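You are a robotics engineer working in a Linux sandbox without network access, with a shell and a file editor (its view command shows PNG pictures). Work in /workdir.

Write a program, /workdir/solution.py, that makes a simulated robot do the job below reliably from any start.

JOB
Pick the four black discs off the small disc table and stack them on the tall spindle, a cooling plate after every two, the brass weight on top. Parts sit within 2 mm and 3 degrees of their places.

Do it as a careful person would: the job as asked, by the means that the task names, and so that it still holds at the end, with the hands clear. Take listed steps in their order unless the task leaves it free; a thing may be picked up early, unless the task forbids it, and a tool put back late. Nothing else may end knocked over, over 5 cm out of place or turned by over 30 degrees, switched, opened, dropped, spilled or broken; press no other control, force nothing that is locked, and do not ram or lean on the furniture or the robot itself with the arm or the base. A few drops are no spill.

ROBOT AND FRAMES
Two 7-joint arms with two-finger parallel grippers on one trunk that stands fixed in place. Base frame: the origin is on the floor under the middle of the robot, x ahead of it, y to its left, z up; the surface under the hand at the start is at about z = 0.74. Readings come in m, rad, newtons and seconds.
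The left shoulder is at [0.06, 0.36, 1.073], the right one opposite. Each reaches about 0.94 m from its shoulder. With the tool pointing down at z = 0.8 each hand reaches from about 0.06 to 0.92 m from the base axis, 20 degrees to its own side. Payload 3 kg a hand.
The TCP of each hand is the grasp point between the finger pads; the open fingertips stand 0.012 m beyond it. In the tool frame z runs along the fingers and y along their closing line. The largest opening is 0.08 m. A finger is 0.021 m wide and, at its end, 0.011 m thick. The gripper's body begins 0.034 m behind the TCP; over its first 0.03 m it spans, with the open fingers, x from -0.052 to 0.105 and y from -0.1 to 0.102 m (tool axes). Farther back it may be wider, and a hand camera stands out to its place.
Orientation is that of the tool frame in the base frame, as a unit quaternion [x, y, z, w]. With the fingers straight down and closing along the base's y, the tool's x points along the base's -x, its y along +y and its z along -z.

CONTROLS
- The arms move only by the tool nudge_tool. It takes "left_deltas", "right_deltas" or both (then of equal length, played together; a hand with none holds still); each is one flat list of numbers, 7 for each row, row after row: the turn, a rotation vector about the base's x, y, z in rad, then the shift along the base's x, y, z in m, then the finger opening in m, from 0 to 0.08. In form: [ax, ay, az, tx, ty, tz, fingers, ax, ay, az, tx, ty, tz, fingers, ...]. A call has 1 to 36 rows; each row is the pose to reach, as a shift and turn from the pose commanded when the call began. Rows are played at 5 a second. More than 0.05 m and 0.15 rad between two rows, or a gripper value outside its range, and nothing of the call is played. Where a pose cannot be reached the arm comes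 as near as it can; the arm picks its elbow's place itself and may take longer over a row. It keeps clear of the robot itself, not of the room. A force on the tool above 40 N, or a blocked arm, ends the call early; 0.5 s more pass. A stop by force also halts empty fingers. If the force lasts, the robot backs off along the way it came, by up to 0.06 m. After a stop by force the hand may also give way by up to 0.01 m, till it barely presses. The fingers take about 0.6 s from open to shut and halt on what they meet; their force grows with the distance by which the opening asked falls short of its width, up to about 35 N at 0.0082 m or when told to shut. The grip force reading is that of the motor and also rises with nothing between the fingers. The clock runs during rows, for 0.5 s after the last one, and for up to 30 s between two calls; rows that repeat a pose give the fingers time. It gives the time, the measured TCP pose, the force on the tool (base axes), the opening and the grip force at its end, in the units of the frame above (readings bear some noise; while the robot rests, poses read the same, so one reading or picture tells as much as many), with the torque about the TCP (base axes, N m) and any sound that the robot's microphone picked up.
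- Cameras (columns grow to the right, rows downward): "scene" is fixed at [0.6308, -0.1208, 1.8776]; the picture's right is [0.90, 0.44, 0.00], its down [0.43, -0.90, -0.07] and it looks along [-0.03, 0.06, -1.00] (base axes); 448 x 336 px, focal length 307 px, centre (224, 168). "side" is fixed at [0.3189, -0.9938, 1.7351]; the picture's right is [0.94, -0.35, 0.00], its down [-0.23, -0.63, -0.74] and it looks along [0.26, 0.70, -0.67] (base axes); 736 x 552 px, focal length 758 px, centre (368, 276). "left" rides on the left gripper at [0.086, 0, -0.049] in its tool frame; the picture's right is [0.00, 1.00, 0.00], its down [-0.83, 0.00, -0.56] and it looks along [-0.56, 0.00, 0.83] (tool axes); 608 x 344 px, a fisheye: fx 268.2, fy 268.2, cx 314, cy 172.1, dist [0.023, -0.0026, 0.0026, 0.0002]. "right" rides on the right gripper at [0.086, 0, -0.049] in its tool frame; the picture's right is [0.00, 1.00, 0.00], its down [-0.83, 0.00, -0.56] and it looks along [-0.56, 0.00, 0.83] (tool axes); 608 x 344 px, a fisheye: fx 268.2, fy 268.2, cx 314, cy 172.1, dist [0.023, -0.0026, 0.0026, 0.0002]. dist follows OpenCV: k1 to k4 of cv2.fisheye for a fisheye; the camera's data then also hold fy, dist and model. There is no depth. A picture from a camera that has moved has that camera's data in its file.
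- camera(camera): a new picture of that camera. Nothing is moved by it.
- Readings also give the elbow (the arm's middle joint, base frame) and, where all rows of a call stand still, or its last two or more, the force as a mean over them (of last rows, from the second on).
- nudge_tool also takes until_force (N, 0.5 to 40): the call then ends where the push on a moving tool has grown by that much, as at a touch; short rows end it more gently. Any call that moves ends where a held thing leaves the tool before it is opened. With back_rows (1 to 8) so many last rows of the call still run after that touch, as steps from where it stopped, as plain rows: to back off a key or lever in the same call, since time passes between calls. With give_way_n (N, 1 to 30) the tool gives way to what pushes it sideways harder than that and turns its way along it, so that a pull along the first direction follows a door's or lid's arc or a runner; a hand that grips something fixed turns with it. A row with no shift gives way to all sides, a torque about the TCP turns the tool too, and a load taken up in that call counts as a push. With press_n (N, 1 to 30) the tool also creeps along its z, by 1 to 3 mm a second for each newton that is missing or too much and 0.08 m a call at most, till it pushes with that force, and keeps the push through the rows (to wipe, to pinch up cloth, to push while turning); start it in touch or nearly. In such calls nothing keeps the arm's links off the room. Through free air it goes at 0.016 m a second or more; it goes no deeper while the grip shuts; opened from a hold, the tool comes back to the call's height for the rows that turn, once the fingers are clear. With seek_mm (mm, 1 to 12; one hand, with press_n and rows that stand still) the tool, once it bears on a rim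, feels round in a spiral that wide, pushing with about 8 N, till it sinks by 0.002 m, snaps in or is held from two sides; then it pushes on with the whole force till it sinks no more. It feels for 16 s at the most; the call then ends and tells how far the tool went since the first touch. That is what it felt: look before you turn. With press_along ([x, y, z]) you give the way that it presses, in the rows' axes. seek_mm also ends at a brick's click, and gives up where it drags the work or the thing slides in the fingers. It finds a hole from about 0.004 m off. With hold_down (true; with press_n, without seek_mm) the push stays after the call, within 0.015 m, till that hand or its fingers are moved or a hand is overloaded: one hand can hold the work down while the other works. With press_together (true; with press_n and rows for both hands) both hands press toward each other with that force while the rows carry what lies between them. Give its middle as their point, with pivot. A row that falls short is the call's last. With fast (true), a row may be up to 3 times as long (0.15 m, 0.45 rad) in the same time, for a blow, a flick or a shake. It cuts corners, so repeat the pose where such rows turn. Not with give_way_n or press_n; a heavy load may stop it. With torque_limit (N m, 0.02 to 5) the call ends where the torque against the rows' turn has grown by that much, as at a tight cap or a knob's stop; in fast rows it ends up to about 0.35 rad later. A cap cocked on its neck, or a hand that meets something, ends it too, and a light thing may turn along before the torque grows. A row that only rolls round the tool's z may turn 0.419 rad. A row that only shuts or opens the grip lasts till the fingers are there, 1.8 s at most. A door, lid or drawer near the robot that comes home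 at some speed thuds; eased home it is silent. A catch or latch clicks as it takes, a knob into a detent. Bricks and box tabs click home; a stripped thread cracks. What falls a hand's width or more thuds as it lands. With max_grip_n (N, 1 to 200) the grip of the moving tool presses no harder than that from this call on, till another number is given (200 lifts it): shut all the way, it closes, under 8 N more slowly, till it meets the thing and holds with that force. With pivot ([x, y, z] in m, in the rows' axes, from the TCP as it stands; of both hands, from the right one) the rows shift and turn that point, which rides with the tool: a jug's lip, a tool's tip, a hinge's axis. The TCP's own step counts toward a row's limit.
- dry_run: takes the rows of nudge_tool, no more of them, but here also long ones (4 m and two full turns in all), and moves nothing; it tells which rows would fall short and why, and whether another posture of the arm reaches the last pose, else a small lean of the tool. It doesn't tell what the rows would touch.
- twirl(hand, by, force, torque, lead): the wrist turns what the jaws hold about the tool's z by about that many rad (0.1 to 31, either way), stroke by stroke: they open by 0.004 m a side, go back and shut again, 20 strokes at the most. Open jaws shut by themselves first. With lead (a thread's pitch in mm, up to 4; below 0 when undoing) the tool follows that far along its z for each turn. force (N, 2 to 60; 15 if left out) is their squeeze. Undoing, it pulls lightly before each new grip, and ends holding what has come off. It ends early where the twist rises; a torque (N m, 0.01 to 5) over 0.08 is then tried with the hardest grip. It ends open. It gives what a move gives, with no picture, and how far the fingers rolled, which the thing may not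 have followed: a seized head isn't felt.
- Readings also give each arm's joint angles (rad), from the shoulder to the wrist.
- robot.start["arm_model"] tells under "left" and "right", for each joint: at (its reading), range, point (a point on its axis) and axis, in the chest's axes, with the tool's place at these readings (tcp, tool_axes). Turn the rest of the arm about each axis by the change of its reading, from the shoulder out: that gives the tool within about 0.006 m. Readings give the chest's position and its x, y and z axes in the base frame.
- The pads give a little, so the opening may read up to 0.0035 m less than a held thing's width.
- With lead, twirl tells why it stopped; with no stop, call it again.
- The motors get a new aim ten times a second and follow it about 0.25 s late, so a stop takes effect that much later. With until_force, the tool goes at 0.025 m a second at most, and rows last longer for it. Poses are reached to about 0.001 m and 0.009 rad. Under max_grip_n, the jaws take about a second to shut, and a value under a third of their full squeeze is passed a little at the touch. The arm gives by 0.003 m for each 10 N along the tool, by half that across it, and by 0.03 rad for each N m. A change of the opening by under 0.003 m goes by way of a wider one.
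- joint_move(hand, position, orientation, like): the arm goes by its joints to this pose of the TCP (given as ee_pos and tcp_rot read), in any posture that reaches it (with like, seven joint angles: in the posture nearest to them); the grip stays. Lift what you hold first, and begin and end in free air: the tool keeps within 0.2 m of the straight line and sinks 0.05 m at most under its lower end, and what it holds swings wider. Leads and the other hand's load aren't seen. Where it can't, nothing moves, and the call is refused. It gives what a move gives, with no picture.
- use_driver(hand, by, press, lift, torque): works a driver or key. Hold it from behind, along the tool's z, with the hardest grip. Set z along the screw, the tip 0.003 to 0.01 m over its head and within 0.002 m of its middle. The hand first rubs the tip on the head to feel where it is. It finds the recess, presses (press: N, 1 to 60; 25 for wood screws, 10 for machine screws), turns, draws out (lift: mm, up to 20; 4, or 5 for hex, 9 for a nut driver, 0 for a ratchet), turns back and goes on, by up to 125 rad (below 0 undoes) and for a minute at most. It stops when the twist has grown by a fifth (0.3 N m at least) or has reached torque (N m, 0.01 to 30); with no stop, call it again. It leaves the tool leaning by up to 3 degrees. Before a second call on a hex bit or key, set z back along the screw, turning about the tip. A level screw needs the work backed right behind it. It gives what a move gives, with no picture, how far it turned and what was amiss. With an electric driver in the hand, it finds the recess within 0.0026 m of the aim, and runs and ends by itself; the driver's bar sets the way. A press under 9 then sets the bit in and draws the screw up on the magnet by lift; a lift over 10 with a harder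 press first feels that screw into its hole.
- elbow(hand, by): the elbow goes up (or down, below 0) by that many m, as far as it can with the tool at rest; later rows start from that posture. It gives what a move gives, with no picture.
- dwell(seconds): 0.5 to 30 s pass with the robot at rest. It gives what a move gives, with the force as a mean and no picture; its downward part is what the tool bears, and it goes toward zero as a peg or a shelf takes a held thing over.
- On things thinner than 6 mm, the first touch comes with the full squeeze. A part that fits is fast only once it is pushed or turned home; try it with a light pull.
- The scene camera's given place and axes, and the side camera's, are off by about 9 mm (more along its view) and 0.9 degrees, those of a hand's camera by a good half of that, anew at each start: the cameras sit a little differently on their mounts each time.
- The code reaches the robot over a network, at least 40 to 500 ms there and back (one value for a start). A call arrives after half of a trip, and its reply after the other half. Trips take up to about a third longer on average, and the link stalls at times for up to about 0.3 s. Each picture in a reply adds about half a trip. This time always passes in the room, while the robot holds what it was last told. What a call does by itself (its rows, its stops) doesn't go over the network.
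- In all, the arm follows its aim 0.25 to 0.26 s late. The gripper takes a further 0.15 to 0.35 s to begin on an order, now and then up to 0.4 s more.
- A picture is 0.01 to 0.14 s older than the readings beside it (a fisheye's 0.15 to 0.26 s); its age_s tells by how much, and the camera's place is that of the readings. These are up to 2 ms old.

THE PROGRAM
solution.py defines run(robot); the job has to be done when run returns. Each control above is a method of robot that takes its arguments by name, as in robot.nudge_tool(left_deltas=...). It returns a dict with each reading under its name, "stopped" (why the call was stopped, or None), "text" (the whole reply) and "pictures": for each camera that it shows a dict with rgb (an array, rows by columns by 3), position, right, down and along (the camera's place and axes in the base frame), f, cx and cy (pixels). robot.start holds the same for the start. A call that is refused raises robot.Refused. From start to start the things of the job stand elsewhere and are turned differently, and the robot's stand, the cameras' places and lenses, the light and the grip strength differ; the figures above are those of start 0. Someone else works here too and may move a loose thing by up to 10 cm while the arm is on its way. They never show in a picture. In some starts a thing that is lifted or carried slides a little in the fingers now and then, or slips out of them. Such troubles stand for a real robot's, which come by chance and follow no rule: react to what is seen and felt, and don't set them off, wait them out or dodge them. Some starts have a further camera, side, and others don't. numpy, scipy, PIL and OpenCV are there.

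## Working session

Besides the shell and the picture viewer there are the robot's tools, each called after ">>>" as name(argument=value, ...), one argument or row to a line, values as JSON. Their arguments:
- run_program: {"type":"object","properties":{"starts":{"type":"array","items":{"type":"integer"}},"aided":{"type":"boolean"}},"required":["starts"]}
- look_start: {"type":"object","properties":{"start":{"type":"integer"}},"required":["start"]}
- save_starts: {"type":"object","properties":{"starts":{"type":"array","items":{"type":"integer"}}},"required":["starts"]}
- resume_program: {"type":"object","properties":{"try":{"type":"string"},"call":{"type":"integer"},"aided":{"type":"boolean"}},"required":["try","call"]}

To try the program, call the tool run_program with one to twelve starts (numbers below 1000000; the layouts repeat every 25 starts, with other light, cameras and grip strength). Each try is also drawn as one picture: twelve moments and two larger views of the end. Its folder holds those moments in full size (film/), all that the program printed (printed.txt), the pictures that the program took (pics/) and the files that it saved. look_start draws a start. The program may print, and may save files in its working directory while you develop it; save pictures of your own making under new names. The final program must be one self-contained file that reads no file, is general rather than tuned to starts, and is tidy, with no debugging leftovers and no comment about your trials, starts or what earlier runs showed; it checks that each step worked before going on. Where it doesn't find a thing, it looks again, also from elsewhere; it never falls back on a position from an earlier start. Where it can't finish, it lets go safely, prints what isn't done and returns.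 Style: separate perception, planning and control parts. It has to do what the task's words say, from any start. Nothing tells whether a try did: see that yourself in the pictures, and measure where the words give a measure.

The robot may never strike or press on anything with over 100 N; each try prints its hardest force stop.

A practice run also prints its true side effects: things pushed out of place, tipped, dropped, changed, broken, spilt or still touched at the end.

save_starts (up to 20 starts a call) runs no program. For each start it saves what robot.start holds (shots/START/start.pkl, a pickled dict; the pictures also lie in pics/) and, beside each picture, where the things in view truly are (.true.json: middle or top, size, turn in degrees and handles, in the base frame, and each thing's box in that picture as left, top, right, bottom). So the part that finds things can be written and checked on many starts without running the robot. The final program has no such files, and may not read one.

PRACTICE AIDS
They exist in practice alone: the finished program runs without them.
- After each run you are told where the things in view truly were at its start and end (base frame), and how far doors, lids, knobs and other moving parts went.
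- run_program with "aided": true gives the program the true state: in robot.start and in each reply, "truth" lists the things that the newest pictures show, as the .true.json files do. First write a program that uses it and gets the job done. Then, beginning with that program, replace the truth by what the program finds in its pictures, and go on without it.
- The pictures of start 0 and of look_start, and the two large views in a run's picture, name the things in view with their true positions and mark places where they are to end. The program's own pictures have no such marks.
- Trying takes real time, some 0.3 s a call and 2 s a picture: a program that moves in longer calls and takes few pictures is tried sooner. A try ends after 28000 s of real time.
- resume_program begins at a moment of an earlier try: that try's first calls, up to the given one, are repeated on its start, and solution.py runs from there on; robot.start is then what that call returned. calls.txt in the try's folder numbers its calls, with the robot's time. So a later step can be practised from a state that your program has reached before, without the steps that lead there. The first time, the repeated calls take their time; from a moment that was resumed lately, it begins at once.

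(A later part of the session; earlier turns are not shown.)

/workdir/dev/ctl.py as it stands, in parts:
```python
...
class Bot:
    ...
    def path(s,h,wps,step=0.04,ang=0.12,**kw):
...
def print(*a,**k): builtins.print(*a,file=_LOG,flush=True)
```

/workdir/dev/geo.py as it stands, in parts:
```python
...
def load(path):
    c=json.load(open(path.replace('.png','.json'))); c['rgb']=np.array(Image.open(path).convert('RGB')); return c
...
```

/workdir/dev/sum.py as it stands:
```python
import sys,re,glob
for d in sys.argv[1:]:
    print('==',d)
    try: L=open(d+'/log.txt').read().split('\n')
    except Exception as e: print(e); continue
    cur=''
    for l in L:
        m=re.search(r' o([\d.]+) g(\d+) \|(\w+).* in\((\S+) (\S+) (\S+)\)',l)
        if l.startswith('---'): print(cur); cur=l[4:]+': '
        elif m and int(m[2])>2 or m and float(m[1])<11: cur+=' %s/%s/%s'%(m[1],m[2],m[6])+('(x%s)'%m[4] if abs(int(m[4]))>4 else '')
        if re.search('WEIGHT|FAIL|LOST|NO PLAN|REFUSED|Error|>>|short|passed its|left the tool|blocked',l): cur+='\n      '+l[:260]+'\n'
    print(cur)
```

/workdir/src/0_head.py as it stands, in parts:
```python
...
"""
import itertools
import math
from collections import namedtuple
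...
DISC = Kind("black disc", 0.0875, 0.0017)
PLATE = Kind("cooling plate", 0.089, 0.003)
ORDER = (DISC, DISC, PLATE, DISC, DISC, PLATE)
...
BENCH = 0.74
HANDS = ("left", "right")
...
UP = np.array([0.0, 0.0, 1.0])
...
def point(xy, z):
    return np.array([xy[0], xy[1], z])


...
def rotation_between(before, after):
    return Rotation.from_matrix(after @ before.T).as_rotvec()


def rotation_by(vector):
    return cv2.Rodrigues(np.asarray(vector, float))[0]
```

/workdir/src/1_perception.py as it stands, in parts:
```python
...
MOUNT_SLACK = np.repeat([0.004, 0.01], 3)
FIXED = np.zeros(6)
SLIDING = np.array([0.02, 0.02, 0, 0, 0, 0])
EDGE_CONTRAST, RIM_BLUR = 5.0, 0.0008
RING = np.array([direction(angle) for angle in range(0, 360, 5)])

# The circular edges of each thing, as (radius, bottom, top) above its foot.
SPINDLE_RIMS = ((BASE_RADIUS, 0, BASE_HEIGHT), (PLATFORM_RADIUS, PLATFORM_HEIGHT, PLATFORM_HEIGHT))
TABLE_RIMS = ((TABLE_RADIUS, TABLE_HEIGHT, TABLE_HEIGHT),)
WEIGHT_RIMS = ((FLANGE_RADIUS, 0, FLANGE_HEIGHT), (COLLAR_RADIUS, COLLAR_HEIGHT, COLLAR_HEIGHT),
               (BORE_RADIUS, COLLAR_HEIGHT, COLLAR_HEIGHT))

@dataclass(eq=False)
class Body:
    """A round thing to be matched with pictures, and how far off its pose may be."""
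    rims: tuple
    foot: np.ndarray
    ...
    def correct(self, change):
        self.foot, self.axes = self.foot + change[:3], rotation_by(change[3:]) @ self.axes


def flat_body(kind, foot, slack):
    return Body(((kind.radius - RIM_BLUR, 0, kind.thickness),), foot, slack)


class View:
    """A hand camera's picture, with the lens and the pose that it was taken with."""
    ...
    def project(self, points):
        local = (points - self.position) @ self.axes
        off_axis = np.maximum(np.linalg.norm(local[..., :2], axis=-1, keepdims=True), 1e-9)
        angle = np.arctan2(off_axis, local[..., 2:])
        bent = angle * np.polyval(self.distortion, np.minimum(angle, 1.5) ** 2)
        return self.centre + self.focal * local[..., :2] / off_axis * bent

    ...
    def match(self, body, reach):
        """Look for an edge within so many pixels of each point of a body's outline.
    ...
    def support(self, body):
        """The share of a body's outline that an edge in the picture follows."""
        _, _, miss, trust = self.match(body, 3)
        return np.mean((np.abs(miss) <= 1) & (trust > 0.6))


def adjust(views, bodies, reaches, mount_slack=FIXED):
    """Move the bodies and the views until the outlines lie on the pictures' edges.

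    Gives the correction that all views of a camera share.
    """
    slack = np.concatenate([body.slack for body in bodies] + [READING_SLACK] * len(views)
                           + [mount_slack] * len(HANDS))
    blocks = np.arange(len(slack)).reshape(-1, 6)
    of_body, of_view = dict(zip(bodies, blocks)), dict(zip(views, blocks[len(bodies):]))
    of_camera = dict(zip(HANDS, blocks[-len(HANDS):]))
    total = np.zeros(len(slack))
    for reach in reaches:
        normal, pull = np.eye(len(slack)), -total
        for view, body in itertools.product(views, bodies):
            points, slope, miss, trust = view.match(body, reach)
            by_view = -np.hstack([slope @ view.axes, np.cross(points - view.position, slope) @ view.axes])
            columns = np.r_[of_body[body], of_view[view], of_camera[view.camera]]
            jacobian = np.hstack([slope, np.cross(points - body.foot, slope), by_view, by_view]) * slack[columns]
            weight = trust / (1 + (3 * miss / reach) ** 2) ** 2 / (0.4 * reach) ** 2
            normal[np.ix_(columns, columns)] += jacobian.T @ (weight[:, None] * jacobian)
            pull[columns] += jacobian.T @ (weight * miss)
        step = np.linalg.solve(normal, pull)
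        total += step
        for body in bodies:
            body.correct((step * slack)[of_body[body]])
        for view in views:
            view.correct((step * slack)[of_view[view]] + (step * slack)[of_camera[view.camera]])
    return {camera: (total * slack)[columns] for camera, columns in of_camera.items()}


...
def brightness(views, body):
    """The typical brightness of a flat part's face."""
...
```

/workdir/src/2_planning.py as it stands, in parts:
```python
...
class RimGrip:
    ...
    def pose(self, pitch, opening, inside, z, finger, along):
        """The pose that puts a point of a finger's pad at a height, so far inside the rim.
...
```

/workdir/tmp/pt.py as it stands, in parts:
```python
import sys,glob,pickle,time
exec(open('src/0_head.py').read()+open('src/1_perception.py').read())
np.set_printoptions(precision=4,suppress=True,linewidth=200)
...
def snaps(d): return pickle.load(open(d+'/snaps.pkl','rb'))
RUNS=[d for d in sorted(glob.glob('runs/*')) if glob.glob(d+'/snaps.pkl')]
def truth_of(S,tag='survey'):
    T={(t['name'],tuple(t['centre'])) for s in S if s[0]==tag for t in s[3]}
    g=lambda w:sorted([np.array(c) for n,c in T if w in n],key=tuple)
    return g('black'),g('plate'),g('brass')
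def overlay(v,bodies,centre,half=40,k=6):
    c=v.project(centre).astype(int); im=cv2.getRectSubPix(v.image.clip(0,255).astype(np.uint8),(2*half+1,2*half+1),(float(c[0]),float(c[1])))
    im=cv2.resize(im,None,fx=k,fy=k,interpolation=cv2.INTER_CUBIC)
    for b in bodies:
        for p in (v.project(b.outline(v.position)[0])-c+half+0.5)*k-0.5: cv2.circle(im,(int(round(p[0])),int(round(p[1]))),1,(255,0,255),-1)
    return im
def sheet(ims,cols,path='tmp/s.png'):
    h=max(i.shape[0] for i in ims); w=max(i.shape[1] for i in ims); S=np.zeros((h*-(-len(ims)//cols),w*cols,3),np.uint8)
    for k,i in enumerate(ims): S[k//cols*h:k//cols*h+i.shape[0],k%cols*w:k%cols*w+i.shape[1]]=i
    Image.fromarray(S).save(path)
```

```bash
cd /workdir && python3 dev/sum.py runs/019_start{2,4} runs/020_start{5,6,9} runs/021_start11 | cut -c1-200
```

```text
== runs/019_start2

B left 1 25 9:  23.5/32/51 1.5/5/75 1.5/6/74 1.5/6/75 1.5/6/75
A left -1 53 9:  24.4/36/50 1.1/36/72 1.1/36/75 1.1/35/74 1.1/36/75
E right 1 -37 -31:  24.0/35/52 2.7/36/90 2.8/36/90 2.8/36/91 2.8/36/90
D left 1 33 9:  21.4/36/52 1.1/36/73 1.1/36/74 1.1/36/72 1.1/36/73
C left 1 49 9:  21.7/36/54 1.4/36/74 0.9/36/77 0.9/36/77 0.9/36/77
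F right -1 -66 -31:  23.7/35/54 3.0/12/77 3.0/11/77 3.0/12/76 3.0/12/77 53.6/37/16 53.6/36/15 53.6/36/16 53.6/36/16 53.6/36/16 52.8/34/73 52.8/34/73 52.8/34/62 52.8/34/62 52.8/34/62 52.8/34/62 52.8/34
== runs/019_start4

B left 1 40 15:  22.8/40/50 1.0/40/75 1.0/40/75 1.0/40/74 1.0/41/73
D left 1 41 15:  20.9/40/53 0.9/41/76 0.9/40/76 0.9/40/76 0.9/40/76
F right 1 66 96:  23.3/37/55 3.1/8/76 3.1/8/77 3.1/8/77 4.0/12/77
A left -1 65 15:  22.9/37/52 1.5/9/76 1.5/9/80 1.5/9/80 1.5/9/82
C left 1 58 15:  20.9/40/51(x5) 0.7/40/74 0.7/40/75 0.7/40/74 0.7/40/75
E right 1 -42 -22:  22.1/40/56(x-5) 2.6/40/78 2.6/40/78 2.6/40/76 2.6/40/77 53.3/40/15 53.3/40/17 53.3/40/15 53.3/40/15 53.3/40/16 53.3/40/60 53.3/40/60 53.3/40/61 53.3/40/61 53.3/41/59 53.3/40/59 53.
== runs/020_start5

B left 1 38 21:  21.7/34/52 6.5/13/72 5.7/34/73 0.8/34/75 0.8/34/74 0.8/34/75 0.8/34/74
A left 1 58 21:  23.0/34/52 6.4/17/69 6.8/17/70 0.8/34/73 0.8/34/75 0.8/34/74 0.8/34/74
E right 1 -39 -27:  22.9/34/55 8.2/23/73 8.2/23/73 3.2/6/76 3.4/6/76 3.4/6/75 3.3/6/76
D left 1 43 21:  21.9/34/52 7.0/16/72 5.5/34/71 0.9/34/73 0.9/34/74 0.9/34/72 0.9/34/74
C left -1 -54 -61:  21.6/34/52 6.6/18/70 6.5/18/70 0.7/35/73 0.7/34/73 0.7/34/73 0.7/34/74
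F right 1 77 85:  20.5/34/56 7.3/26/78 7.3/25/77 2.7/34/80 2.7/34/82 2.7/34/81 2.7/34/86 53.7/35/18 53.7/34/18
      127 rn t288 (0.735 -0.357 0.911) p90 F(-1 0 0) o0.0 g24 STOP stopped in row 9 (right hand): the held thing left the tool; the commanded pose is now the measured one
 0.0/23/111
      131 rn t296 (0.560 0.154 0.973) p90 F(-1 -0 -0) o0.0 g23 >>right hand out of reach, approached as far as the arm can: row 6 (row 6: the arm would meet the other arm; short by 0.007 m and 0.0 rad

      132 rn t297 (0.561 0.154 0.973) p90 F(-0 1 1) o0.0 g23 >>right hand out of reach, approached as far as the arm can: row 1 (row 1: the arm would meet the other arm; short by 0.039 m and 0.0 rad)

      134 rn t299 (0.562 0.154 0.973) p90 F(-1 -0 1) o0.0 g23 >>right hand out of reach, approached as far as the arm can: row 1 (row 1: the arm would meet the other arm; short by 0.039 m and 0.0 rad)

      136 rn t301 (0.560 0.154 0.972) p90 F(0 0 -0) o0.0 g24 >>right hand out of reach, approached as far as the arm can: row 1 (row 1: the arm would meet the other arm; short by 0.03 m and 0.0 rad)

      138 rn t304 (0.559 0.154 0.973) p90 F(0 -1 0) o0.0 g23 >>right hand out of reach, approached as far as the arm can: row 1 (row 1: the arm would meet the other arm; short by 0.04 m and 0.0 rad)

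      140 rn t306 (0.560 0.154 0.972) p90 F(0 -0 -0) o0.0 g23 >>right hand out of reach, approached as far as the arm can: row 1 (row 1: the arm would meet the other arm; short by 0.038 m and 0.0 rad)

      142 rn t308 (0.561 0.153 0.972) p90 F(-1 0 -1) o0.0 g24 >>right hand out of reach, approached as far as the arm can: row 1 (row 1: the arm would meet the other arm; short by 0.037 m and 0.0 rad)

      144 rn t310 (0.559 0.155 0.971) p90 F(-0 -0 -1) o0.0 g23 >>right hand out of reach, approached as far as the arm can: row 1 (row 1: the arm would meet the other arm; short by 0.04 m and 0.0 rad)

      146 rn t313 (0.559 0.155 0.971) p90 F(0 0 -0) o0.0 g23 >>right hand out of reach, approached as far as the arm can: row 1 (row 1: the arm would meet the other arm; short by 0.039 m and 0.0 rad)

      150 joint_move REFUSED it found no way there; nothing moved

      TRAVEL FAILED right [ 0.5772 -0.3357  1.1472] [-0.0164 -0.1541 -0.0007  2.0612  0.2027  1.2108 -1.4823]

== runs/020_start6

B left 1 38 21:  23.1/44/50 6.6/16/68 5.1/44/70 0.8/44/73 0.8/44/71 0.8/44/71 0.8/44/71
A left 1 58 21:  23.1/44/51 6.7/16/70 5.2/44/70 0.5/44/73 0.5/44/71 0.5/44/71 0.5/44/71
E right 1 -39 -27:  21.8/44/56 9.8/28/73 9.8/28/73 3.1/44/77 2.9/44/77 2.9/44/77 2.9/44/77
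D left 1 43 21:  21.4/44/52 6.0/27/71 6.0/26/71 1.2/44/75 0.9/44/79 0.9/44/81 0.9/44/78
C left -1 -54 -61:  20.3/44/54 6.2/13/71 5.0/36/73 0.9/19/74 0.9/19/75 0.9/19/75 0.9/19/75
F right 1 65 55:  21.7/44/56 7.8/29/75 7.8/30/75 3.2/8/80 3.2/8/78 3.2/8/78 3.2/8/79 53.0/44/17 53.0/44/19 53.0/44/17 53.0/44/18 53.0/44/18 53.0/43/64 52.7/43/64 52.7/43/64 52.7/44/64 52.7/43/63 52.7/
== runs/020_start9

B left 1 30 12:  24.2/30/50 7.4/12/69 6.4/24/70 0.9/30/87 0.9/30/87 0.9/30/88 0.9/30/87
D left 1 37 12:  22.4/30/50 6.3/23/72 6.3/22/72 1.3/9/73 1.3/9/74 1.3/9/73 1.3/9/73
F right 1 62 85:  25.5/30/53 9.3/16/74 8.3/25/75 2.9/9/77 2.9/8/76 2.9/8/77 2.9/8/76
A left -1 59 12:  24.3/30/48 7.7/12/69 6.6/30/70 1.2/30/72 1.2/30/77 1.2/30/76 1.2/30/77
C left 1 66 12:  23.6/30/51 7.4/12/72 6.1/30/72 1.1/30/73 1.0/30/81 1.0/30/79 1.0/30/80
E right 1 -40 -27:  22.6/30/55 8.2/20/76 8.2/21/76 2.7/30/79 2.7/30/79 2.7/30/79 2.7/30/80 53.4/30/16 53.4/30/15 53.4/30/16 53.4/30/17 53.4/30/16 53.0/29/62 53.0/29/62 52.9/28/60 52.9/29/60 52.9/28/61
== runs/021_start11

B left ('static', 22):  29.1/5/45 26.3/21/50 10.9/22/69
      14 ln t22 (0.521 0.047 0.839) p40 F(2 2 4) o10.9 g22 |black (0.586 0.080 0.819) t15 in(-1 31 69) STOP stopped in row 4 (left hand): the held thing left the tool; the commanded pose is now the me
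 1.2/17/80 1.2/17/79
A left ((36, 0.018, 0.836), 200):  7.2/25/76 1.2/25/82 0.8/25/88 0.8/25/88
E right ((36, 0.018, 0.836), 200):  9.1/25/78 2.9/25/83 2.9/25/86 2.9/25/84
D left ((32, 0.014, 0.844), 200):  3.0/25/83 0.6/26/86 0.6/25/86 0.6/25/87
C left ('static', 22):  29.9/5/45 25.0/22/49 1.2/22/72 1.2/22/73 1.2/22/73
F right ('static', 22):  30.3/6/46 27.6/21/49 12.8/21/68
      79 rn t170 (0.749 -0.395 0.836) p40 F(0 -0 7) o12.8 g21 |small (0.790 -0.333 0.819) t13 in(-1 35 68) STOP stopped in row 4 (right hand): the held thing left the tool; the commanded pose is now t

      80 rn t172 (0.748 -0.400 0.901) p32 F(1 -1 0) o0.0 g13 STOP stopped in row 4 (right hand): the held thing left the tool; the commanded pose is now the measured one

      LOST
```

```bash
cd /workdir && export OMP_NUM_THREADS=1 && python3 - <<'E'
s=open('src/1_perception.py').read()
s=s.replace('''        self.foot, self.axes = self.foot + change[:3], rotation_by(change[3:]) @ self.axes
''','''        self.foot, self.axes = self.foot + self.axes @ change[:3], self.axes @ rotation_by(change[3:])
''')
s=s.replace('''            by_view = -np.hstack([slope @ view.axes, np.cross(points - view.position, slope) @ view.axes])
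''','''            by_body = np.hstack([slope @ body.axes, np.cross(points - body.foot, slope) @ body.axes])
            by_view = -np.hstack([slope @ view.axes, np.cross(points - view.position, slope) @ view.axes])
''')
s=s.replace("np.hstack([slope, np.cross(points - body.foot, slope), by_view, by_view])","np.hstack([by_body, by_view, by_view])")
open('src/1_perception.py','w').write(s)
E
cat > tmp/p5.py <<'E'
exec(open('tmp/pt.py').read())
# how well do the camera readings agree with the picture once the mount is known?
out=[]
for d in RUNS:
    S=snaps(d); D,P,W=truth_of(S)
    V=[View(s[1],s[2],FIXED) for s in S if s[0]=='survey']
    B=[flat_body(DISC,point(p,0.812),SLIDING) for p in D]+[flat_body(PLATE,point(p,0.812),SLIDING) for p in P]
    sp=Body(SPINDLE_RIMS,point(D[0][:2]+(-.0005,-.222),BENCH),SLIDING); w=Body(WEIGHT_RIMS,point(W[0],BENCH),SLIDING)
    m=adjust(V,B+[sp,w],(12,10,8,6,4,3,2,2),MOUNT_SLACK)
    V0=[View(s[1],s[2],m[s[1]]) for s in S if s[0]=='survey']
    dv=np.array([np.r_[a.position-b.position,rotation_between(b.axes,a.axes)] for a,b in zip(V,V0)])
    e=np.array([b.foot[:2]-t[:2] for b,t in zip(B,D+P)])*1e3
    print(d[5:],'parts',e.mean(0).round(1),e.std(0).round(1),'sp',(1e3*(sp.foot[:2]-D[0][:2]+(0,.222))).round(1),'w',(1e3*(w.foot[:2]-W[0][:2])).round(1),'view rms',(1e3*np.sqrt((dv**2).mean(0))).round(1),
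      'sup sp',np.sort([v.support(sp) for v in V])[-3:].round(2),'w',np.sort([v.support(w) for v in V])[-3:].round(2))
E
python3 tmp/p5.py
```

```text
013_start0 parts [-0.2  1. ] [0.4 0.3] sp [-2.2  1.7] w [-0.6  1.1] view rms [0.6 0.3 0.4 1.8 2.1 1.2] sup sp [0.9  0.91 0.91] w [0.94 0.95 0.97]
019_start1 parts [0.4 1.5] [0.6 0.7] sp [-0.9  1.1] w [0.7 0.6] view rms [0.5 0.6 0.4 1.6 1.9 0.7] sup sp [0.86 0.9  0.94] w [0.94 0.96 0.96]
019_start2 parts [-0.  -0.1] [0.1 0.2] sp [-1.7 -0.2] w [-0.6 -0.9] view rms [0.7 0.4 0.7 1.  1.8 0.5] sup sp [0.83 0.85 0.92] w [0.88 0.93 0.94]
019_start3 parts [ 0.1 -1.2] [0.4 0.6] sp [-2.2 -1. ] w [-1.5 -1.4] view rms [0.4 0.5 0.4 1.7 1.9 2.7] sup sp [0.86 0.92 0.92] w [0.84 0.95 0.96]
019_start4 parts [-0.2  0.8] [1.5 1. ] sp [-2.9  1.5] w [-2.7  0.8] view rms [0.6 0.4 0.5 1.9 2.3 0.8] sup sp [0.81 0.89 0.95] w [0.88 0.9  0.94]
019_start7 parts [-0.2  0.7] [0.7 0.3] sp [-2.3  1.2] w [-1.   0.7] view rms [0.3 0.4 0.5 1.9 1.4 1.3] sup sp [0.81 0.88 0.91] w [0.92 0.95 0.95]
019_start8 parts [-1.2  1.8] [0.2 0.8] sp [-3.  2.] w [-2.1  1. ] view rms [0.4 0.4 0.4 2.7 4.1 2. ] sup sp [0.87 0.9  0.9 ] w [0.9  0.93 0.94]
020_start10 parts [-0.6  1.2] [0.2 0.7] sp [-2.1  1.6] w [-0.8  0.2] view rms [0.5 0.7 0.6 2.2 2.8 1.8] sup sp [0.88 0.9  0.91] w [0.91 0.92 0.92]
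020_start5 parts [-0.9  0. ] [0.3 0.2] sp [-2.7  0.3] w [-2.3 -0.9] view rms [0.5 0.3 0.3 1.1 2.3 1.1] sup sp [0.85 0.86 0.93] w [0.88 0.9  0.93]
020_start6 parts [-0.7  0.7] [0.2 0.3] sp [-2.4  0.8] w [-1.6  0. ] view rms [0.5 0.5 0.7 1.9 2.8 2.5] sup sp [0.86 0.86 0.9 ] w [0.96 0.98 1.  ]
020_start9 parts [-0.4  0.9] [0.3 0.2] sp [-1.6  0.5] w [-0.6  0.1] view rms [0.4 0.5 0.9 1.7 1.9 1.8] sup sp [0.86 0.89 0.89] w [0.86 0.88 0.91]
```

```bash
cd /workdir && export OMP_NUM_THREADS=1 && cat > tmp/p6.py <<'E'
exec(open('tmp/pt.py').read())
FREE=np.array([.01,.01,.01,0,0,0]); R=[]
for d in RUNS:
    S=snaps(d); D,P,W=truth_of(S)
    V=[View(s[1],s[2],FIXED) for s in S if s[0]=='survey']
    T=np.array([.0004,.0004,0,0,0,0])
    B=[flat_body(DISC,point(p,0.812),T) for p in D]+[flat_body(PLATE,point(p,0.812),T) for p in P]
    m=adjust(V,B,(12,10,8,6,4,3,2,2),MOUNT_SLACK)
    X=[Body((r,),point(D[0][:2]+(-.0005,-.222),BENCH),FREE) for r in SPINDLE_RIMS]+[Body((r,),point(W[0],BENCH),FREE) for r in WEIGHT_RIMS]
    x0=[b.foot for b in X]
    adjust(V,B+X,(4,3,3,2,2,2))
    row=[]
    for b,f in zip(X,x0):
        n=dn=0
        for v in V:
            pts,slope,miss,tr=v.match(b,2); s=(slope*RING).sum(1); n+=(tr*s*miss).sum(); dn+=(tr*s*s).sum()
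        row.append(1e3*np.r_[b.foot-f,n/dn])
    R.append(row); print(d, [(1e3*m[h]).round(1) for h in HANDS])
print(np.mean(R,0).round(1)); print(np.std(R,0).round(1))
E
python3 tmp/p6.py
```

```text
runs/013_start0 [array([ 5.6, -1.9,  1.7, -1.2, -3.3, -0.7]), array([-1.5,  1.6,  3.3,  3.9, -9.8, -4.2])]
runs/019_start1 [array([-3.2, -6.5,  3.4, -2.2,  6.1,  4.4]), array([ 0.9, -2.4,  2.7, -6.8,  4.2,  0.5])]
runs/019_start2 [array([-0.8,  1.3, -3.5, -1.2, -2.1,  1.7]), array([-0.6, -1.9,  1.6, -1.8,  2.5,  0.8])]
runs/019_start3 [array([ 1.5, -5.8, -4.9,  0.5,  5.3,  5.5]), array([  3.9,  -0. ,   1.1, -10.3,   0.7,   4.5])]
runs/019_start4 [array([  3. ,  -1.5, -11.9,  -3.2,   1.6,   0.9]), array([-3.1,  2. ,  4. , -0.3,  2. ,  2.8])]
runs/019_start7 [array([-4.2, -1.5, -2.2,  0.6,  7.3,  3.5]), array([ 1.8,  1.7,  2.3, -1.2, -2.1,  5.1])]
runs/019_start8 [array([-1.9, -1.9,  3.6,  9.8, -3.9,  5.9]), array([-0.8,  1. ,  1.7, -3.4,  5.7,  4.6])]
runs/020_start10 [array([-4.2,  0.6,  9.1,  5.8,  1. ,  0.6]), array([ 5.1, -1.7, -4.5, -3.6, -5.7,  1. ])]
runs/020_start5 [array([-4.9,  1.7, -4.1, -8.8, -0.8,  0.1]), array([-2.1, -0.6, -3.8, -5.3, 13.4, 10. ])]
runs/020_start6 [array([ 5. ,  0.7,  3.6, -2.1,  2.7, 16.4]), array([ 0.9, -0.3, 11.8, -4.1, -4.2,  7. ])]
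runs/020_start9 [array([1.9, 2.7, 9.2, 1.5, 0.6, 6.1]), array([ 2.8, -3.7, 10.7, -4.2,  9.8,  3.7])]
[[-0.2 -1.  -1.5 -0.9]
 [-0.7  0.4 -2.   0. ]
 [-0.2 -0.7 -1.7 -0.3]
 [-0.2 -1.1 -2.9 -0.2]
 [-0.2 -0.5 -0.9 -0.2]]
[[0.6 0.2 0.6 0.1]
 [0.1 0.2 0.1 0.1]
 [0.3 0.6 0.8 0.1]
 [0.4 0.8 1.5 0.2]
 [0.4 0.3 0.5 0.1]]
```

```bash
cd /workdir && export OMP_NUM_THREADS=1 && python3 - <<'E'
s=open('src/1_perception.py').read()
a=s.index("SPINDLE_RIMS ="); b=s.index("\n\n@dataclass(eq=False)\nclass Body")
s=s[:a]+'''SPINDLE_RIMS = ((0.071, 0, 0.005), (0.052, 0.030, 0.034))
WEIGHT_RIMS = ((0.0397, 0, 0.003), (0.0268, 0.032, 0.032), (0.0188, 0.033, 0.033))
'''+s[b:]
open('src/1_perception.py','w').write(s)
E
python3 tmp/p6.py | tail -10; python3 tmp/p5.py
```

```text
[[-0.6  0.4  1.3 -0.1]
 [-0.7  0.1 -0.6 -0.4]
 [-0.2 -0.6 -0.   0.1]
 [-0.2 -0.9 -0.7 -0.1]
 [-0.1 -0.4  0.2 -0.1]]
[[0.1 0.2 0.2 0.1]
 [0.1 0.3 0.4 0.1]
 [0.5 0.9 1.7 0.1]
 [0.4 0.8 1.5 0.2]
 [0.4 0.3 0.4 0.1]]
013_start0 parts [0.6 1.3] [1.1 0.6] sp [-1.5  1.9] w [0.4 1.3] view rms [0.6 0.4 0.5 1.9 1.5 1.4] sup sp [0.96 0.96 0.97] w [0.92 0.94 0.94]
019_start1 parts [1.2 1.5] [0.2 0.8] sp [-0.1  1.5] w [1.4 0.5] view rms [0.4 0.6 0.5 1.7 1.2 0.8] sup sp [0.9  0.92 0.93] w [0.94 0.96 0.96]
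019_start2 parts [0.8 0. ] [0.3 0.3] sp [-0.9 -0.1] w [ 0.  -0.7] view rms [0.5 0.4 0.7 0.9 1.2 0.6] sup sp [0.88 0.92 0.94] w [0.9  0.94 0.95]
019_start3 parts [ 0.3 -1.1] [0.9 0.5] sp [-1.7 -0.7] w [-1.3 -1.2] view rms [0.4 0.4 0.4 1.7 1.1 2.9] sup sp [0.94 0.95 0.97] w [0.92 0.96 0.97]
019_start4 parts [0.7 0.7] [1.4 0.8] sp [-1.6  1.5] w [-1.1  0.8] view rms [0.6 0.4 0.4 1.8 1.5 0.8] sup sp [0.9  0.92 0.93] w [0.9  0.92 0.95]
019_start7 parts [1.2 0.9] [1.2 0.5] sp [-1.1  1.5] w [0.5 1. ] view rms [0.6 0.6 0.6 1.7 1.4 1.2] sup sp [0.89 0.9  0.93] w [0.94 0.95 0.96]
019_start8 parts [-0.4  1.9] [0.8 1. ] sp [-2.5  2. ] w [-1.3  1.1] view rms [0.5 0.5 0.4 3.  3.4 2. ] sup sp [0.86 0.94 0.95] w [0.91 0.95 0.96]
020_start10 parts [0.  1.4] [0.2 0.6] sp [-1.5  1.7] w [-0.6  0.6] view rms [0.5 0.6 0.6 1.8 1.7 1.9] sup sp [0.94 0.94 0.95] w [0.92 0.93 0.97]
020_start5 parts [ 0.2 -0. ] [0.8 0.3] sp [-1.5  0.5] w [-1.3 -1.2] view rms [0.4 0.5 0.3 1.4 1.3 1. ] sup sp [0.89 0.89 0.96] w [0.92 0.92 0.93]
020_start6 parts [0.3 0.7] [0.4 0.3] sp [-1.3  1. ] w [-0.9  0.2] view rms [0.5 0.6 0.6 1.2 1.5 2.6] sup sp [0.9  0.9  0.96] w [0.98 0.99 1.  ]
020_start9 parts [0.5 1.1] [0.3 0.3] sp [-0.5  0.4] w [0.8 0.1] view rms [0.4 0.6 0.8 1.5 1.3 1.8] sup sp [0.9  0.92 0.92] w [0.91 0.91 0.93]
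```

```bash
cd /workdir && export OMP_NUM_THREADS=1 && python3 - <<'E'
s=open('src/1_perception.py').read()
s=s.replace("SPINDLE_RIMS = ((0.071, 0, 0.005), (0.052, 0.030, 0.034))","SPINDLE_RIMS = ((0.071, 0, 0.006), (0.0517, 0.029, 0.034))")
s+='''

def clearest(views, body, count=1):
    """The support for a body in the views that show it best."""
    return np.mean(sorted(view.support(body) for view in views)[-count:])


def best_fit(views, guesses, reaches, count=1):
    """Fit each guess on its own; gives the one that the pictures bear out best, and its support."""
    fits = []
    for body in guesses:
        trial = [copy.copy(view) for view in views]
        adjust(trial, [body], reaches)
        fits.append((body, clearest(trial, body, count)))
    return max(fits, key=lambda fit: fit[1])


def held_body(kind, pose, distance):
    """A flat part pinched at its rim, with its middle so far beyond the TCP."""
    ahead, normal = pose.axes[:, 2], pose.axes[:, 1] * np.sign(pose.axes[2, 1])
    body = flat_body(kind, pose.position + distance * ahead - kind.thickness / 2 * normal, PINCHED)
    return replace(body, axes=np.column_stack([ahead, np.cross(normal, ahead), normal]))
'''
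s=s.replace("SLIDING = np.array([0.02, 0.02, 0, 0, 0, 0])\n","SLIDING = np.array([0.02, 0.02, 0, 0, 0, 0])\nPINCHED = np.array([0.006, 0.006, 0.001, 0.015, 0.015, 0])\n")
open('src/1_perception.py','w').write(s)
s=open('src/0_head.py').read()
s=s.replace("import itertools\n","import copy\nimport itertools\n")
open('src/0_head.py','w').write(s)
E
cat >> tmp/pt.py <<'E'
Pose = namedtuple("Pose", "position axes opening")
import os
def calib(d):
    f='tmp/cal_%s.pkl'%d[5:]
    if os.path.exists(f): return pickle.load(open(f,'rb'))
    S=snaps(d); D,P,W=truth_of(S)
    V=[View(s[1],s[2],FIXED) for s in S if s[0]=='survey']
    B=[flat_body(DISC,point(p,0.812),SLIDING) for p in D]+[flat_body(PLATE,point(p,0.812),SLIDING) for p in P]
    sp=Body(SPINDLE_RIMS,point(D[0][:2]+(-.0005,-.222),BENCH),SLIDING); w=Body(WEIGHT_RIMS,point(W[0],BENCH),SLIDING)
    m=adjust(V,B+[sp,w],(12,10,8,6,4,3,2,2),MOUNT_SLACK)
    pickle.dump((m,sp.foot[:2]),open(f,'wb')); return m,sp.foot[:2]
def other(h): return 'left' if h=='right' else 'right'
E
cat > tmp/p7.py <<'E'
exec(open('tmp/pt.py').read())
ims=[]
for d in RUNS:
    S=snaps(d); m,sp=calib(d); line=d[5:]; neg=''
    for s in S:
        if not s[0].startswith('held'): continue
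        k=int(s[0][4:]); kind=ORDER[k]; me=Pose(*s[5][other(s[1])]); v=View(s[1],s[2],m[s[1]])
        t=min(s[3],key=lambda t:np.linalg.norm(np.array(t['centre'])-me.position-0.075*me.axes[:,2]))
        b,sup=best_fit([v],[held_body(kind,me,kind.radius-x) for x in (0.016,0.008,0,-0.008)],(5,4,3,2,2))
        line+=' | %s %.2f b%d'%((1e3*(b.foot-t['centre'])).round().astype(int),sup,brightness([v],b))
        if len(ims)<12 and d==RUNS[2] or d==RUNS[5]: ims.append(overlay(v,[b],b.foot,80,2.2))
        for s2 in S:
            if s2[0]=='post%d'%k and s2[1]==s[1]:
                v=View(s2[1],s2[2],m[s[1]]); b,sup=best_fit([v],[held_body(kind,me,kind.radius-x) for x in (0.016,0.008,0,-0.008)],(5,4,3,2,2)); neg+=' %.2f'%sup
    print(line,' neg',neg)
sheet(ims,4)
E
python3 tmp/p7.py
```

```text
013_start0 | [-1  0  1] 0.93 b33 | [ 0  1 -1] 0.89 b29 | [-1  1  0] 0.92 b161 | [-1  0  0] 0.94 b28 | [1 0 1] 0.85 b29 | [ 1  0 -1] 0.96 b161  neg  0.32 0.29 0.07 0.29 0.29 0.07
019_start1 | [ 1  0 -1] 0.94 b36 | [ 0  0 -1] 0.90 b36 | [ 0  0 -1] 0.92 b173 | [-1  2 -1] 0.93 b40 | [ 0  1 -1] 0.76 b30 | [ 2 -1  2] 0.97 b213  neg  0.25 0.29 0.14 0.24 0.24 0.18
019_start2 | [-2 -2 -3] 0.93 b35 | [-1 -2 -1] 0.89 b35 | [ 1 -1  1] 0.97 b191 | [ 0  0 -2] 0.97 b36 | [-1 -2  0] 0.85 b34 | [ 1 -3 -1] 0.89 b195  neg  0.31 0.26 0.10 0.21 0.28 0.12
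019_start3 | [ 0 -2  0] 0.89 b23 | [-1  0 -1] 0.90 b24 | [-1  0 -1] 0.76 b147 | [ 2  1 -1] 0.96 b23 | [ 0 -1 -1] 0.90 b25 | [-1  0 -1] 0.96 b161  neg  0.21 0.21 0.07 0.12 0.18 0.07
019_start4 | [-3  0 -2] 0.94 b30 | [-2 -1 -1] 0.89 b32 | [ 0 -1 -1] 0.90 b191 | [-3 -3  0] 0.94 b32 | [ 2 -1  0] 0.83 b33 | [-3  0  0] 0.93 b225  neg  0.29 0.33 0.14 0.26 0.28 0.19
019_start7 | [1 2 1] 0.96 b29 | [ 0  0 -1] 0.86 b28 | [1 7 9] 0.93 b143 | [0 1 1] 0.92 b27 | [0 0 1] 0.82 b25 | [1 3 1] 0.92 b134  neg  0.25 0.25 0.10 0.25 0.28 0.10
019_start8 | [0 3 0] 0.94 b36 | [ 0 -1 -1] 0.89 b31 | [0 1 0] 0.96 b192 | [0 4 0] 0.96 b35 | [-1  3 -1] 0.85 b32 | [ 0  1 -2] 0.94 b178  neg  0.28 0.26 0.04 0.24 0.24 0.06
020_start10 | [0 1 0] 0.94 b30 | [-1  1  0] 0.89 b35 | [ 2 -2  0] 0.76 b203 | [ 0  1 -1] 0.94 b32 | [ 1  1 -1] 0.89 b33 | [-1  3 -1] 0.96 b205  neg  0.22
020_start5 | [0 0 0] 0.96 b41 | [0 0 0] 0.92 b38 | [ 2 -4 -1] 0.97 b176 | [ 2 -1 -1] 0.97 b36 | [ 1  0 -1] 0.76 b30 | [2 0 0] 0.94 b173  neg  0.29
020_start6 | [ 1  1 -2] 0.94 b36 | [ 1  1 -1] 0.94 b37 | [-3  8 15] 0.44 b168 | [ 1  0 -2] 0.92 b32 | [1 0 0] 0.75 b23 | [ 1  0 -1] 0.96 b156  neg  0.24
020_start9 | [ 1  1 -1] 0.92 b36 | [ 1  2 -1] 0.75 b29 | [ 0  1 -1] 0.94 b168 | [0 0 0] 0.96 b32 | [ 0 -2 -2] 0.83 b34 | [ 6 -5 -3] 0.85 b220  neg  0.26
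```

View /workdir/tmp/s.png

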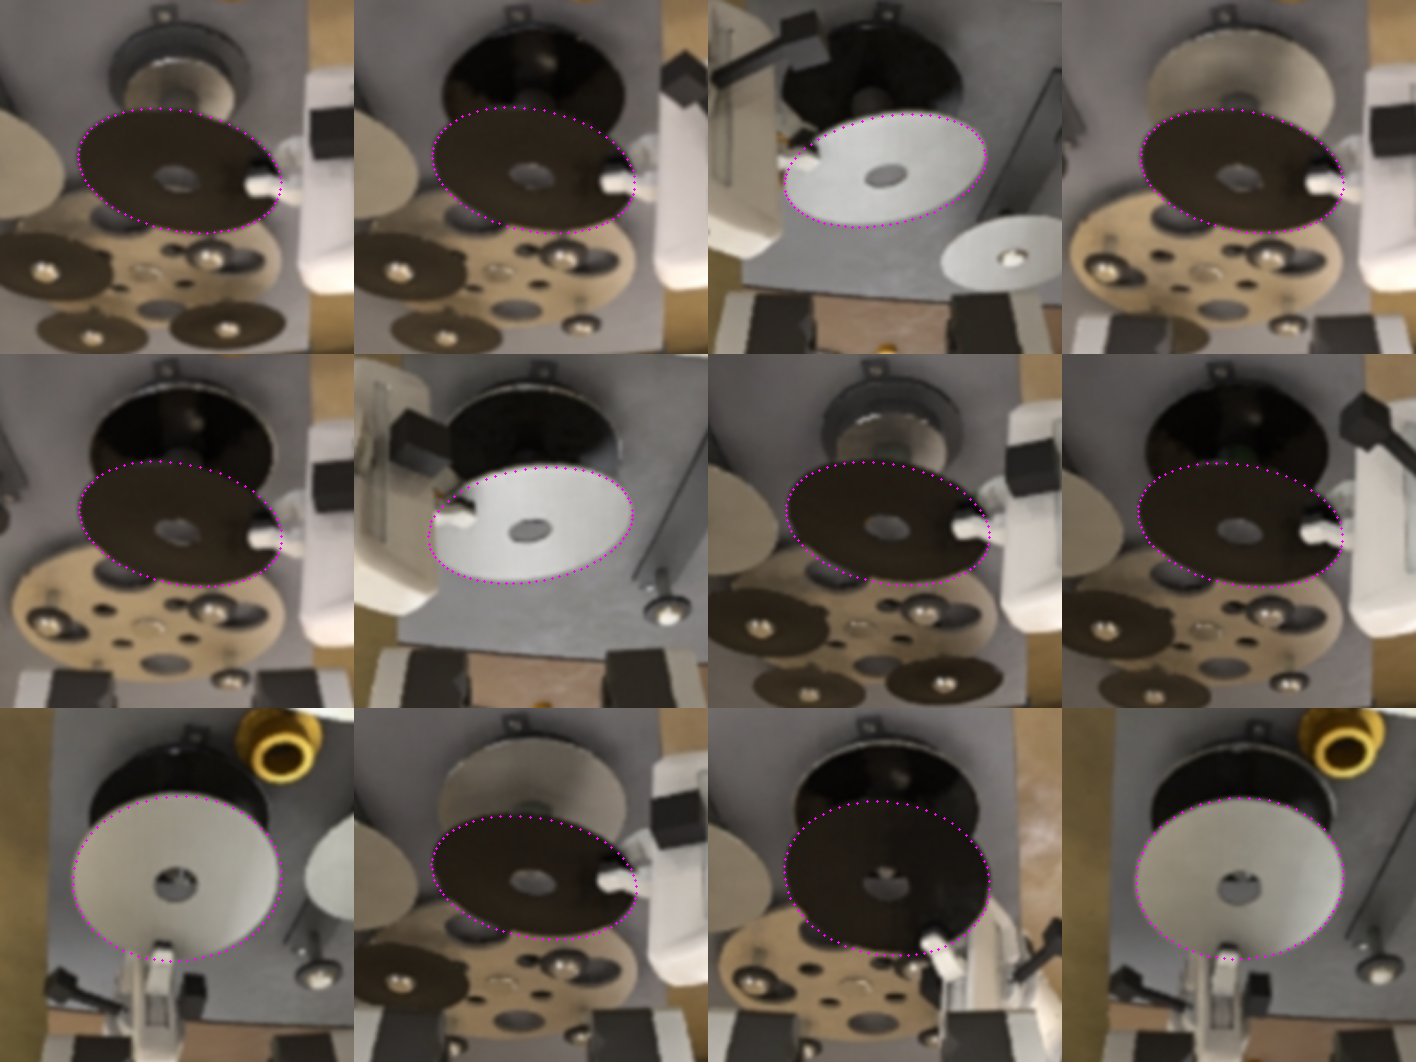

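```bash
cd /workdir && export OMP_NUM_THREADS=1 && cat > tmp/p8.py <<'E'
exec(open('tmp/pt.py').read())
ims=[]
for d,k in (('runs/019_start7',2),('runs/020_start6',2),('runs/020_start9',5),('runs/020_start5',2)):
    S=snaps(d); m,sp=calib(d)
    for s in S:
        if s[0]!='held%d'%k: continue
        kind=ORDER[k]; me=Pose(*s[5][other(s[1])]); v=View(s[1],s[2],m[s[1]])
        t=min(s[3],key=lambda t:np.linalg.norm(np.array(t['centre'])-me.position-0.075*me.axes[:,2]))
        print(d,me.position,t['centre'],t['tilt'],me.axes.T@(t['centre']-me.position),s[2]['age_s'])
        for x in (0.016,0.008,0,-0.008):
            b,sup=best_fit([v],[held_body(kind,me,kind.radius-x)],(5,4,3,2,2)); print('  ',x,(1e3*(b.foot-t['centre'])).round(),sup)
        b=held_body(kind,me,0); b.foot=np.array(t['centre'])-0.0015*UP
        ims.append(overlay(v,[b],b.foot,80,3.5))
sheet(ims,2)
E
python3 tmp/p8.py; grep -A12 -e "--- E" runs/020_start6/log.txt | cut -c1-220
```

```text
runs/019_start7 [ 0.5285 -0.1189  0.877 ] [0.523, -0.044, 0.852] 13 [ 0.0055 -0.0116  0.0781] 0.189
   0.016 [ 3.  0. 10.] 0.2361111111111111
   0.008 [1. 7. 9.] 0.9305555555555556
   0 [1. 9. 8.] 0.9027777777777778
   -0.008 [ 4. 17.  7.] 0.2916666666666667
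runs/020_start6 [ 0.5627 -0.0114  0.877 ] [0.631, -0.05, 0.848] 13 [-0.0033 -0.015   0.0822] 0.221
   0.016 [-3.  8. 15.] 0.4444444444444444
   0.008 [ 1.  6. 14.] 0.4444444444444444
   0 [11. -1. 12.] 0.1111111111111111
   -0.008 [17. -5. 10.] 0.08333333333333333
runs/020_start9 [ 0.4624 -0.062   0.877 ] [0.531, -0.097, 0.863] 10 [-0.0007 -0.0004  0.0783] 0.207
   0.016 [-1.  3. -0.] 0.8333333333333334
   0.008 [ 2. -0. -1.] 0.8194444444444444
   0 [ 6. -5. -3.] 0.8472222222222222
   -0.008 [16. -6. -4.] 0.2638888888888889
runs/020_start5 [ 0.5627 -0.0114  0.877 ] [0.629, -0.046, 0.862] 12 [-0.0007 -0.0018  0.0762] 0.213
   0.016 [-1. -1.  0.] 0.9305555555555556
   0.008 [ 2. -4. -1.] 0.9722222222222222
   0 [11. -5. -2.] 0.19444444444444445
   -0.008 [17. -8. -3.] 0.20833333333333334
--- E right 1 -39 -27
55 rj t94 (0.765 0.028 1.029) p51 F(0 -0 -0) o80.1 g0
56 dry right {}
57 rn t96 (0.765 0.029 0.871) p51 F(0 -1 -0) o48.2 g0 |small (0.836 -0.030 0.813) t0 in(-1 36 103)
58 rn t99 (0.785 0.013 0.817) p51 F(-0 -0 -0) o48.2 g0 |small (0.836 -0.030 0.813) t0 in(-1 49 45)
59 rn t101 (0.786 0.016 0.828) p48 F(-2 2 16) o21.8 g44 |small (0.839 -0.032 0.817) t8 in(-4 46 56)
60 rn t102 (0.784 0.010 0.845) p35 F(3 -2 6) o9.8 g28 |small (0.840 -0.035 0.821) t18 in(0 22 73)
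61 rn t103 (0.784 0.011 0.845) p35 F(3 -2 5) o9.8 g28 |small (0.840 -0.035 0.821) t18 in(0 22 73)
62 rn t104 (0.780 0.010 0.859) p26 F(2 -1 5) o3.1 g44 |small (0.835 -0.034 0.827) t25 in(1 2 77)
63 rn t108 (0.564 -0.016 0.867) p13 F(-0 0 -2) o2.9 g44 |small (0.631 -0.050 0.848) t13 in(0 -1 77)
64 cam left
65 rn t109 (0.560 -0.012 0.881) p13 F(-0 -1 -1) o2.9 g44 |small (0.628 -0.045 0.864) t13 in(2 0 77)
66 rn t112 (0.561 -0.008 0.846) p10 F(1 -2 0) o2.9 g44 |small (0.629 -0.043 0.833) t10 in(0 0 77) STOP stopped in row 2 (right hand): the force on the tool changed by as much as was asked; the commanded pose now l
```

View /workdir/tmp/s.png

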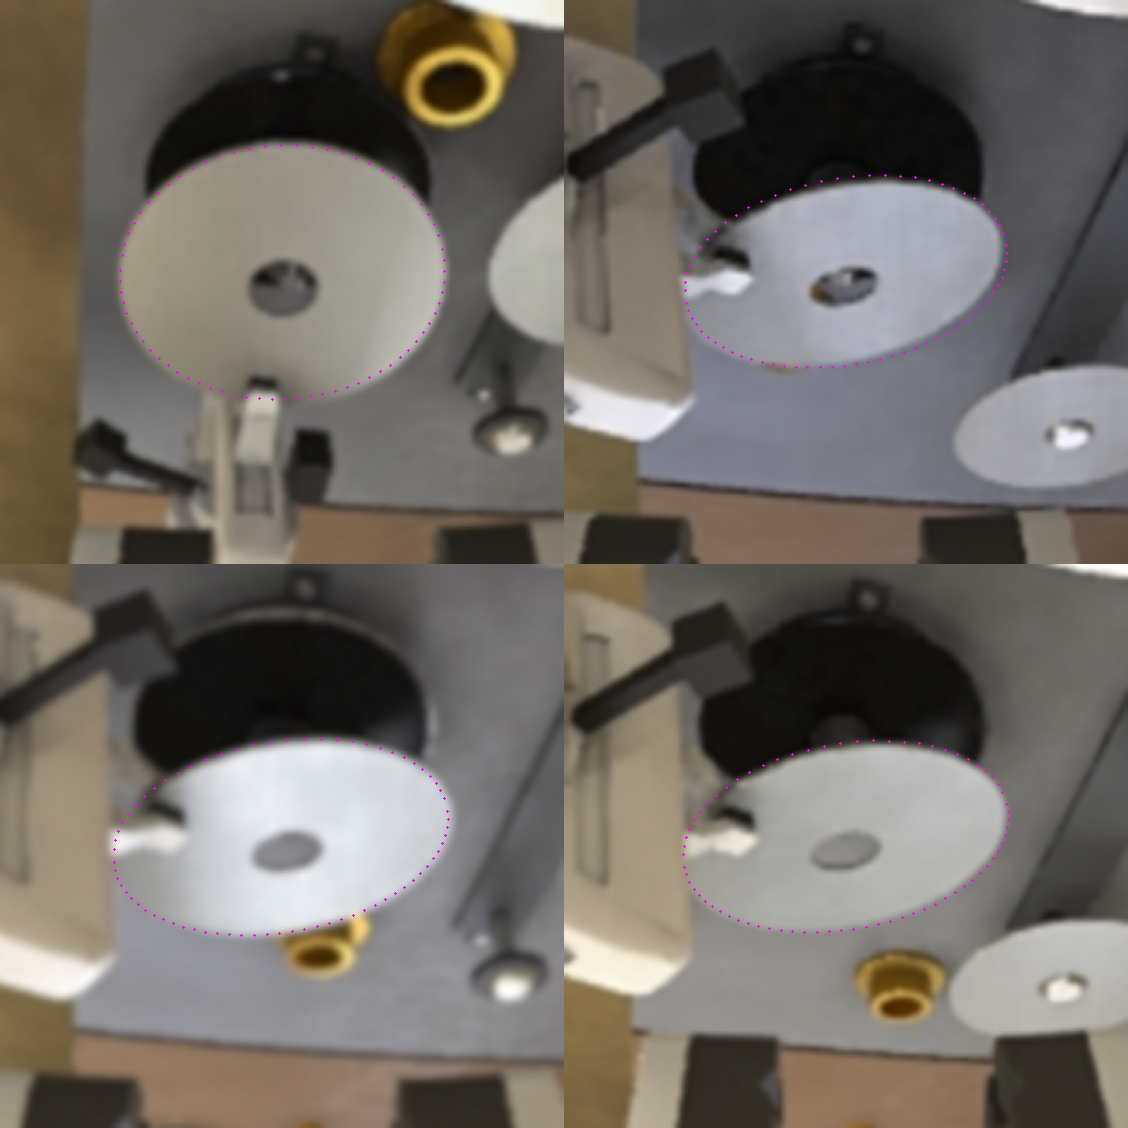

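```bash
cd /workdir && grep -rho "STOP stopped.*" runs/*/log.txt | sed 's/row [0-9]*/row N/; s/left hand\|right hand/H/' | sort | uniq -c | sort -rn | head -20; grep -rh "commanded pose" runs/*/calls.txt runs/*/printed.txt 2>/dev/null | sed 's/.*stopped in/stopped in/; s/row [0-9]*/row N/; s/left hand\|right hand/H/' | cut -c1-260 | sort | uniq -c | sort -rn | head; cat tmp/plan_test.py; cat runs/021_start11/calls.txt | head -8 | cut -c1-200
```

```text
     59 STOP stopped in row N (H): the force on the tool changed by as much as was asked; the commanded pose now l
     11 STOP stopped in row N (H): the force on the tool changed by as much as was asked; the commanded pose now li
     10 STOP stopped in row N (H): the held thing left the tool; the commanded pose is now the measured one
      1 STOP stopped in row N (H): the force on the tool passed its limit at 40 N (the readings are from after the 
      1 STOP stopped in row N (H): the force on the tool passed its limit at 40 N (the readings are from after the
      1 STOP stopped in row N (H): the force on the tool changed by as much as was asked; the commanded pose now 
     30 stopped in row N (H): the force on the tool changed by as much as was asked; the commanded pose now lies on the row's line, as far along as the tool got
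import sys,json,glob,pickle,time
exec(open('src/0_head.py').read()+open('src/2_planning.py').read())
st=pickle.load(open('runs/004_start0/start_full.pkl','rb'))
arms={h:Kinematics(st,h) for h in HANDS}
def truth_world(s):
    th={}
    for f in glob.glob(f'shots/{s}/pics/*.true.json'):
        for t in json.load(open(f))['things']: th[(t['name'],tuple(t['centre']))]=t
    D=sorted([np.array(k[1][:2]) for k in th if k[0]=='black disc'],key=tuple); P=sorted([np.array(k[1][:2]) for k in th if 'plate' in k[0]],key=tuple)
    W=[np.array(k[1][:2]) for k in th if 'brass' in k[0]][0]
    parts=[Part(DISC,d) for d in D]+[Part(PLATE,p) for p in P]
    for p,n in zip(parts,'BADCFE'): p.n=n
    return World(D[0]+(-.0005,-.222),np.mean(D,0),D+P,parts,W)
def plan_all(w):
    out=[]
    for kind in ORDER:
        t=next(plan_transfers(w,kind,arms),None)
        if t is None: out.append('NONE'); return out
        pk,pl=t.source.picking(),t.target.placing(w.stack_top)
        tr=arms[t.hand].follow(subdivide(pk+pl,.08,.3),t.posture)
        out.append('%s%s%+d %d>%d c%d/%d m%.1f'%(t.part.n,t.hand[0],t.source.side,t.source.heading,t.target.heading,1e3*hand_clearance(pk,obstacles(w,t.part)),1e3*hand_clearance(pl,obstacles(w,'stack')),min(map(arms[t.hand].margin,tr))))
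        w.waiting.remove(t.part); w.stacked.append(kind)
    p=next(plan_weight_picks(w,arms),None)
    out.append('NONE' if p is None else 'W%s %d c%d %s'%(p.hand[0],np.degrees(np.arctan2(*(-p.reaching[0].axes[1::-1,0]))),1e3*hand_clearance(p.reaching,obstacles(w,'weight'),0),np.round((p.lifting[1].position-p.reaching[-1].position)*1e3)))
    return out
if __name__=='__main__':
  for s in map(int,sys.argv[1:]):
    t0=time.time(); out=plan_all(truth_world(s))
    print(s,'%.0fs'%(time.time()-t0),'|'.join(out),flush=True)
1 3.0 s joint_move
2 6.0 s joint_move
3 6.1 s camera
4 6.3 s camera
5 6.4 s camera
6 7.4 s joint_move
7 8.4 s joint_move
8 12.4 s joint_move
```

```bash
cd /workdir && export OMP_NUM_THREADS=1 && cat > tmp/p9.py <<'E'
exec(open('tmp/pt.py').read())
d='runs/019_start4'; S=snaps(d); m,sp=calib(d); D,P,W=truth_of(S)
ims=[]
for s in S:
    if s[0] in ('post6','wabove','wheld') :
        v=View(s[1],s[2],m[s[1]]); c=point(np.mean(P,0),BENCH)
        k=3; im=cv2.resize(s[2]['rgb'],None,fx=k,fy=k,interpolation=cv2.INTER_CUBIC)
        for z,col in ((0,(255,0,255)),(0.012,(0,255,0))):
            for x in np.linspace(-1,1,9):
                for pt in ((0.03*x,0.145),(0.03*x,-0.145),(0.03,0.145*x),(-0.03,0.145*x)):
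                    p=(v.project(c+(*pt,z))+.5)*k-.5; cv2.circle(im,(int(p[0]),int(p[1])),2,col,-1)
        p=(v.project(c)*k).astype(int); ims.append(cv2.getRectSubPix(im,(600,600),(float(p[0]),float(p[1]))))
sheet(ims[:4],2)
E
python3 tmp/p9.py
```

```text
(no output)
```

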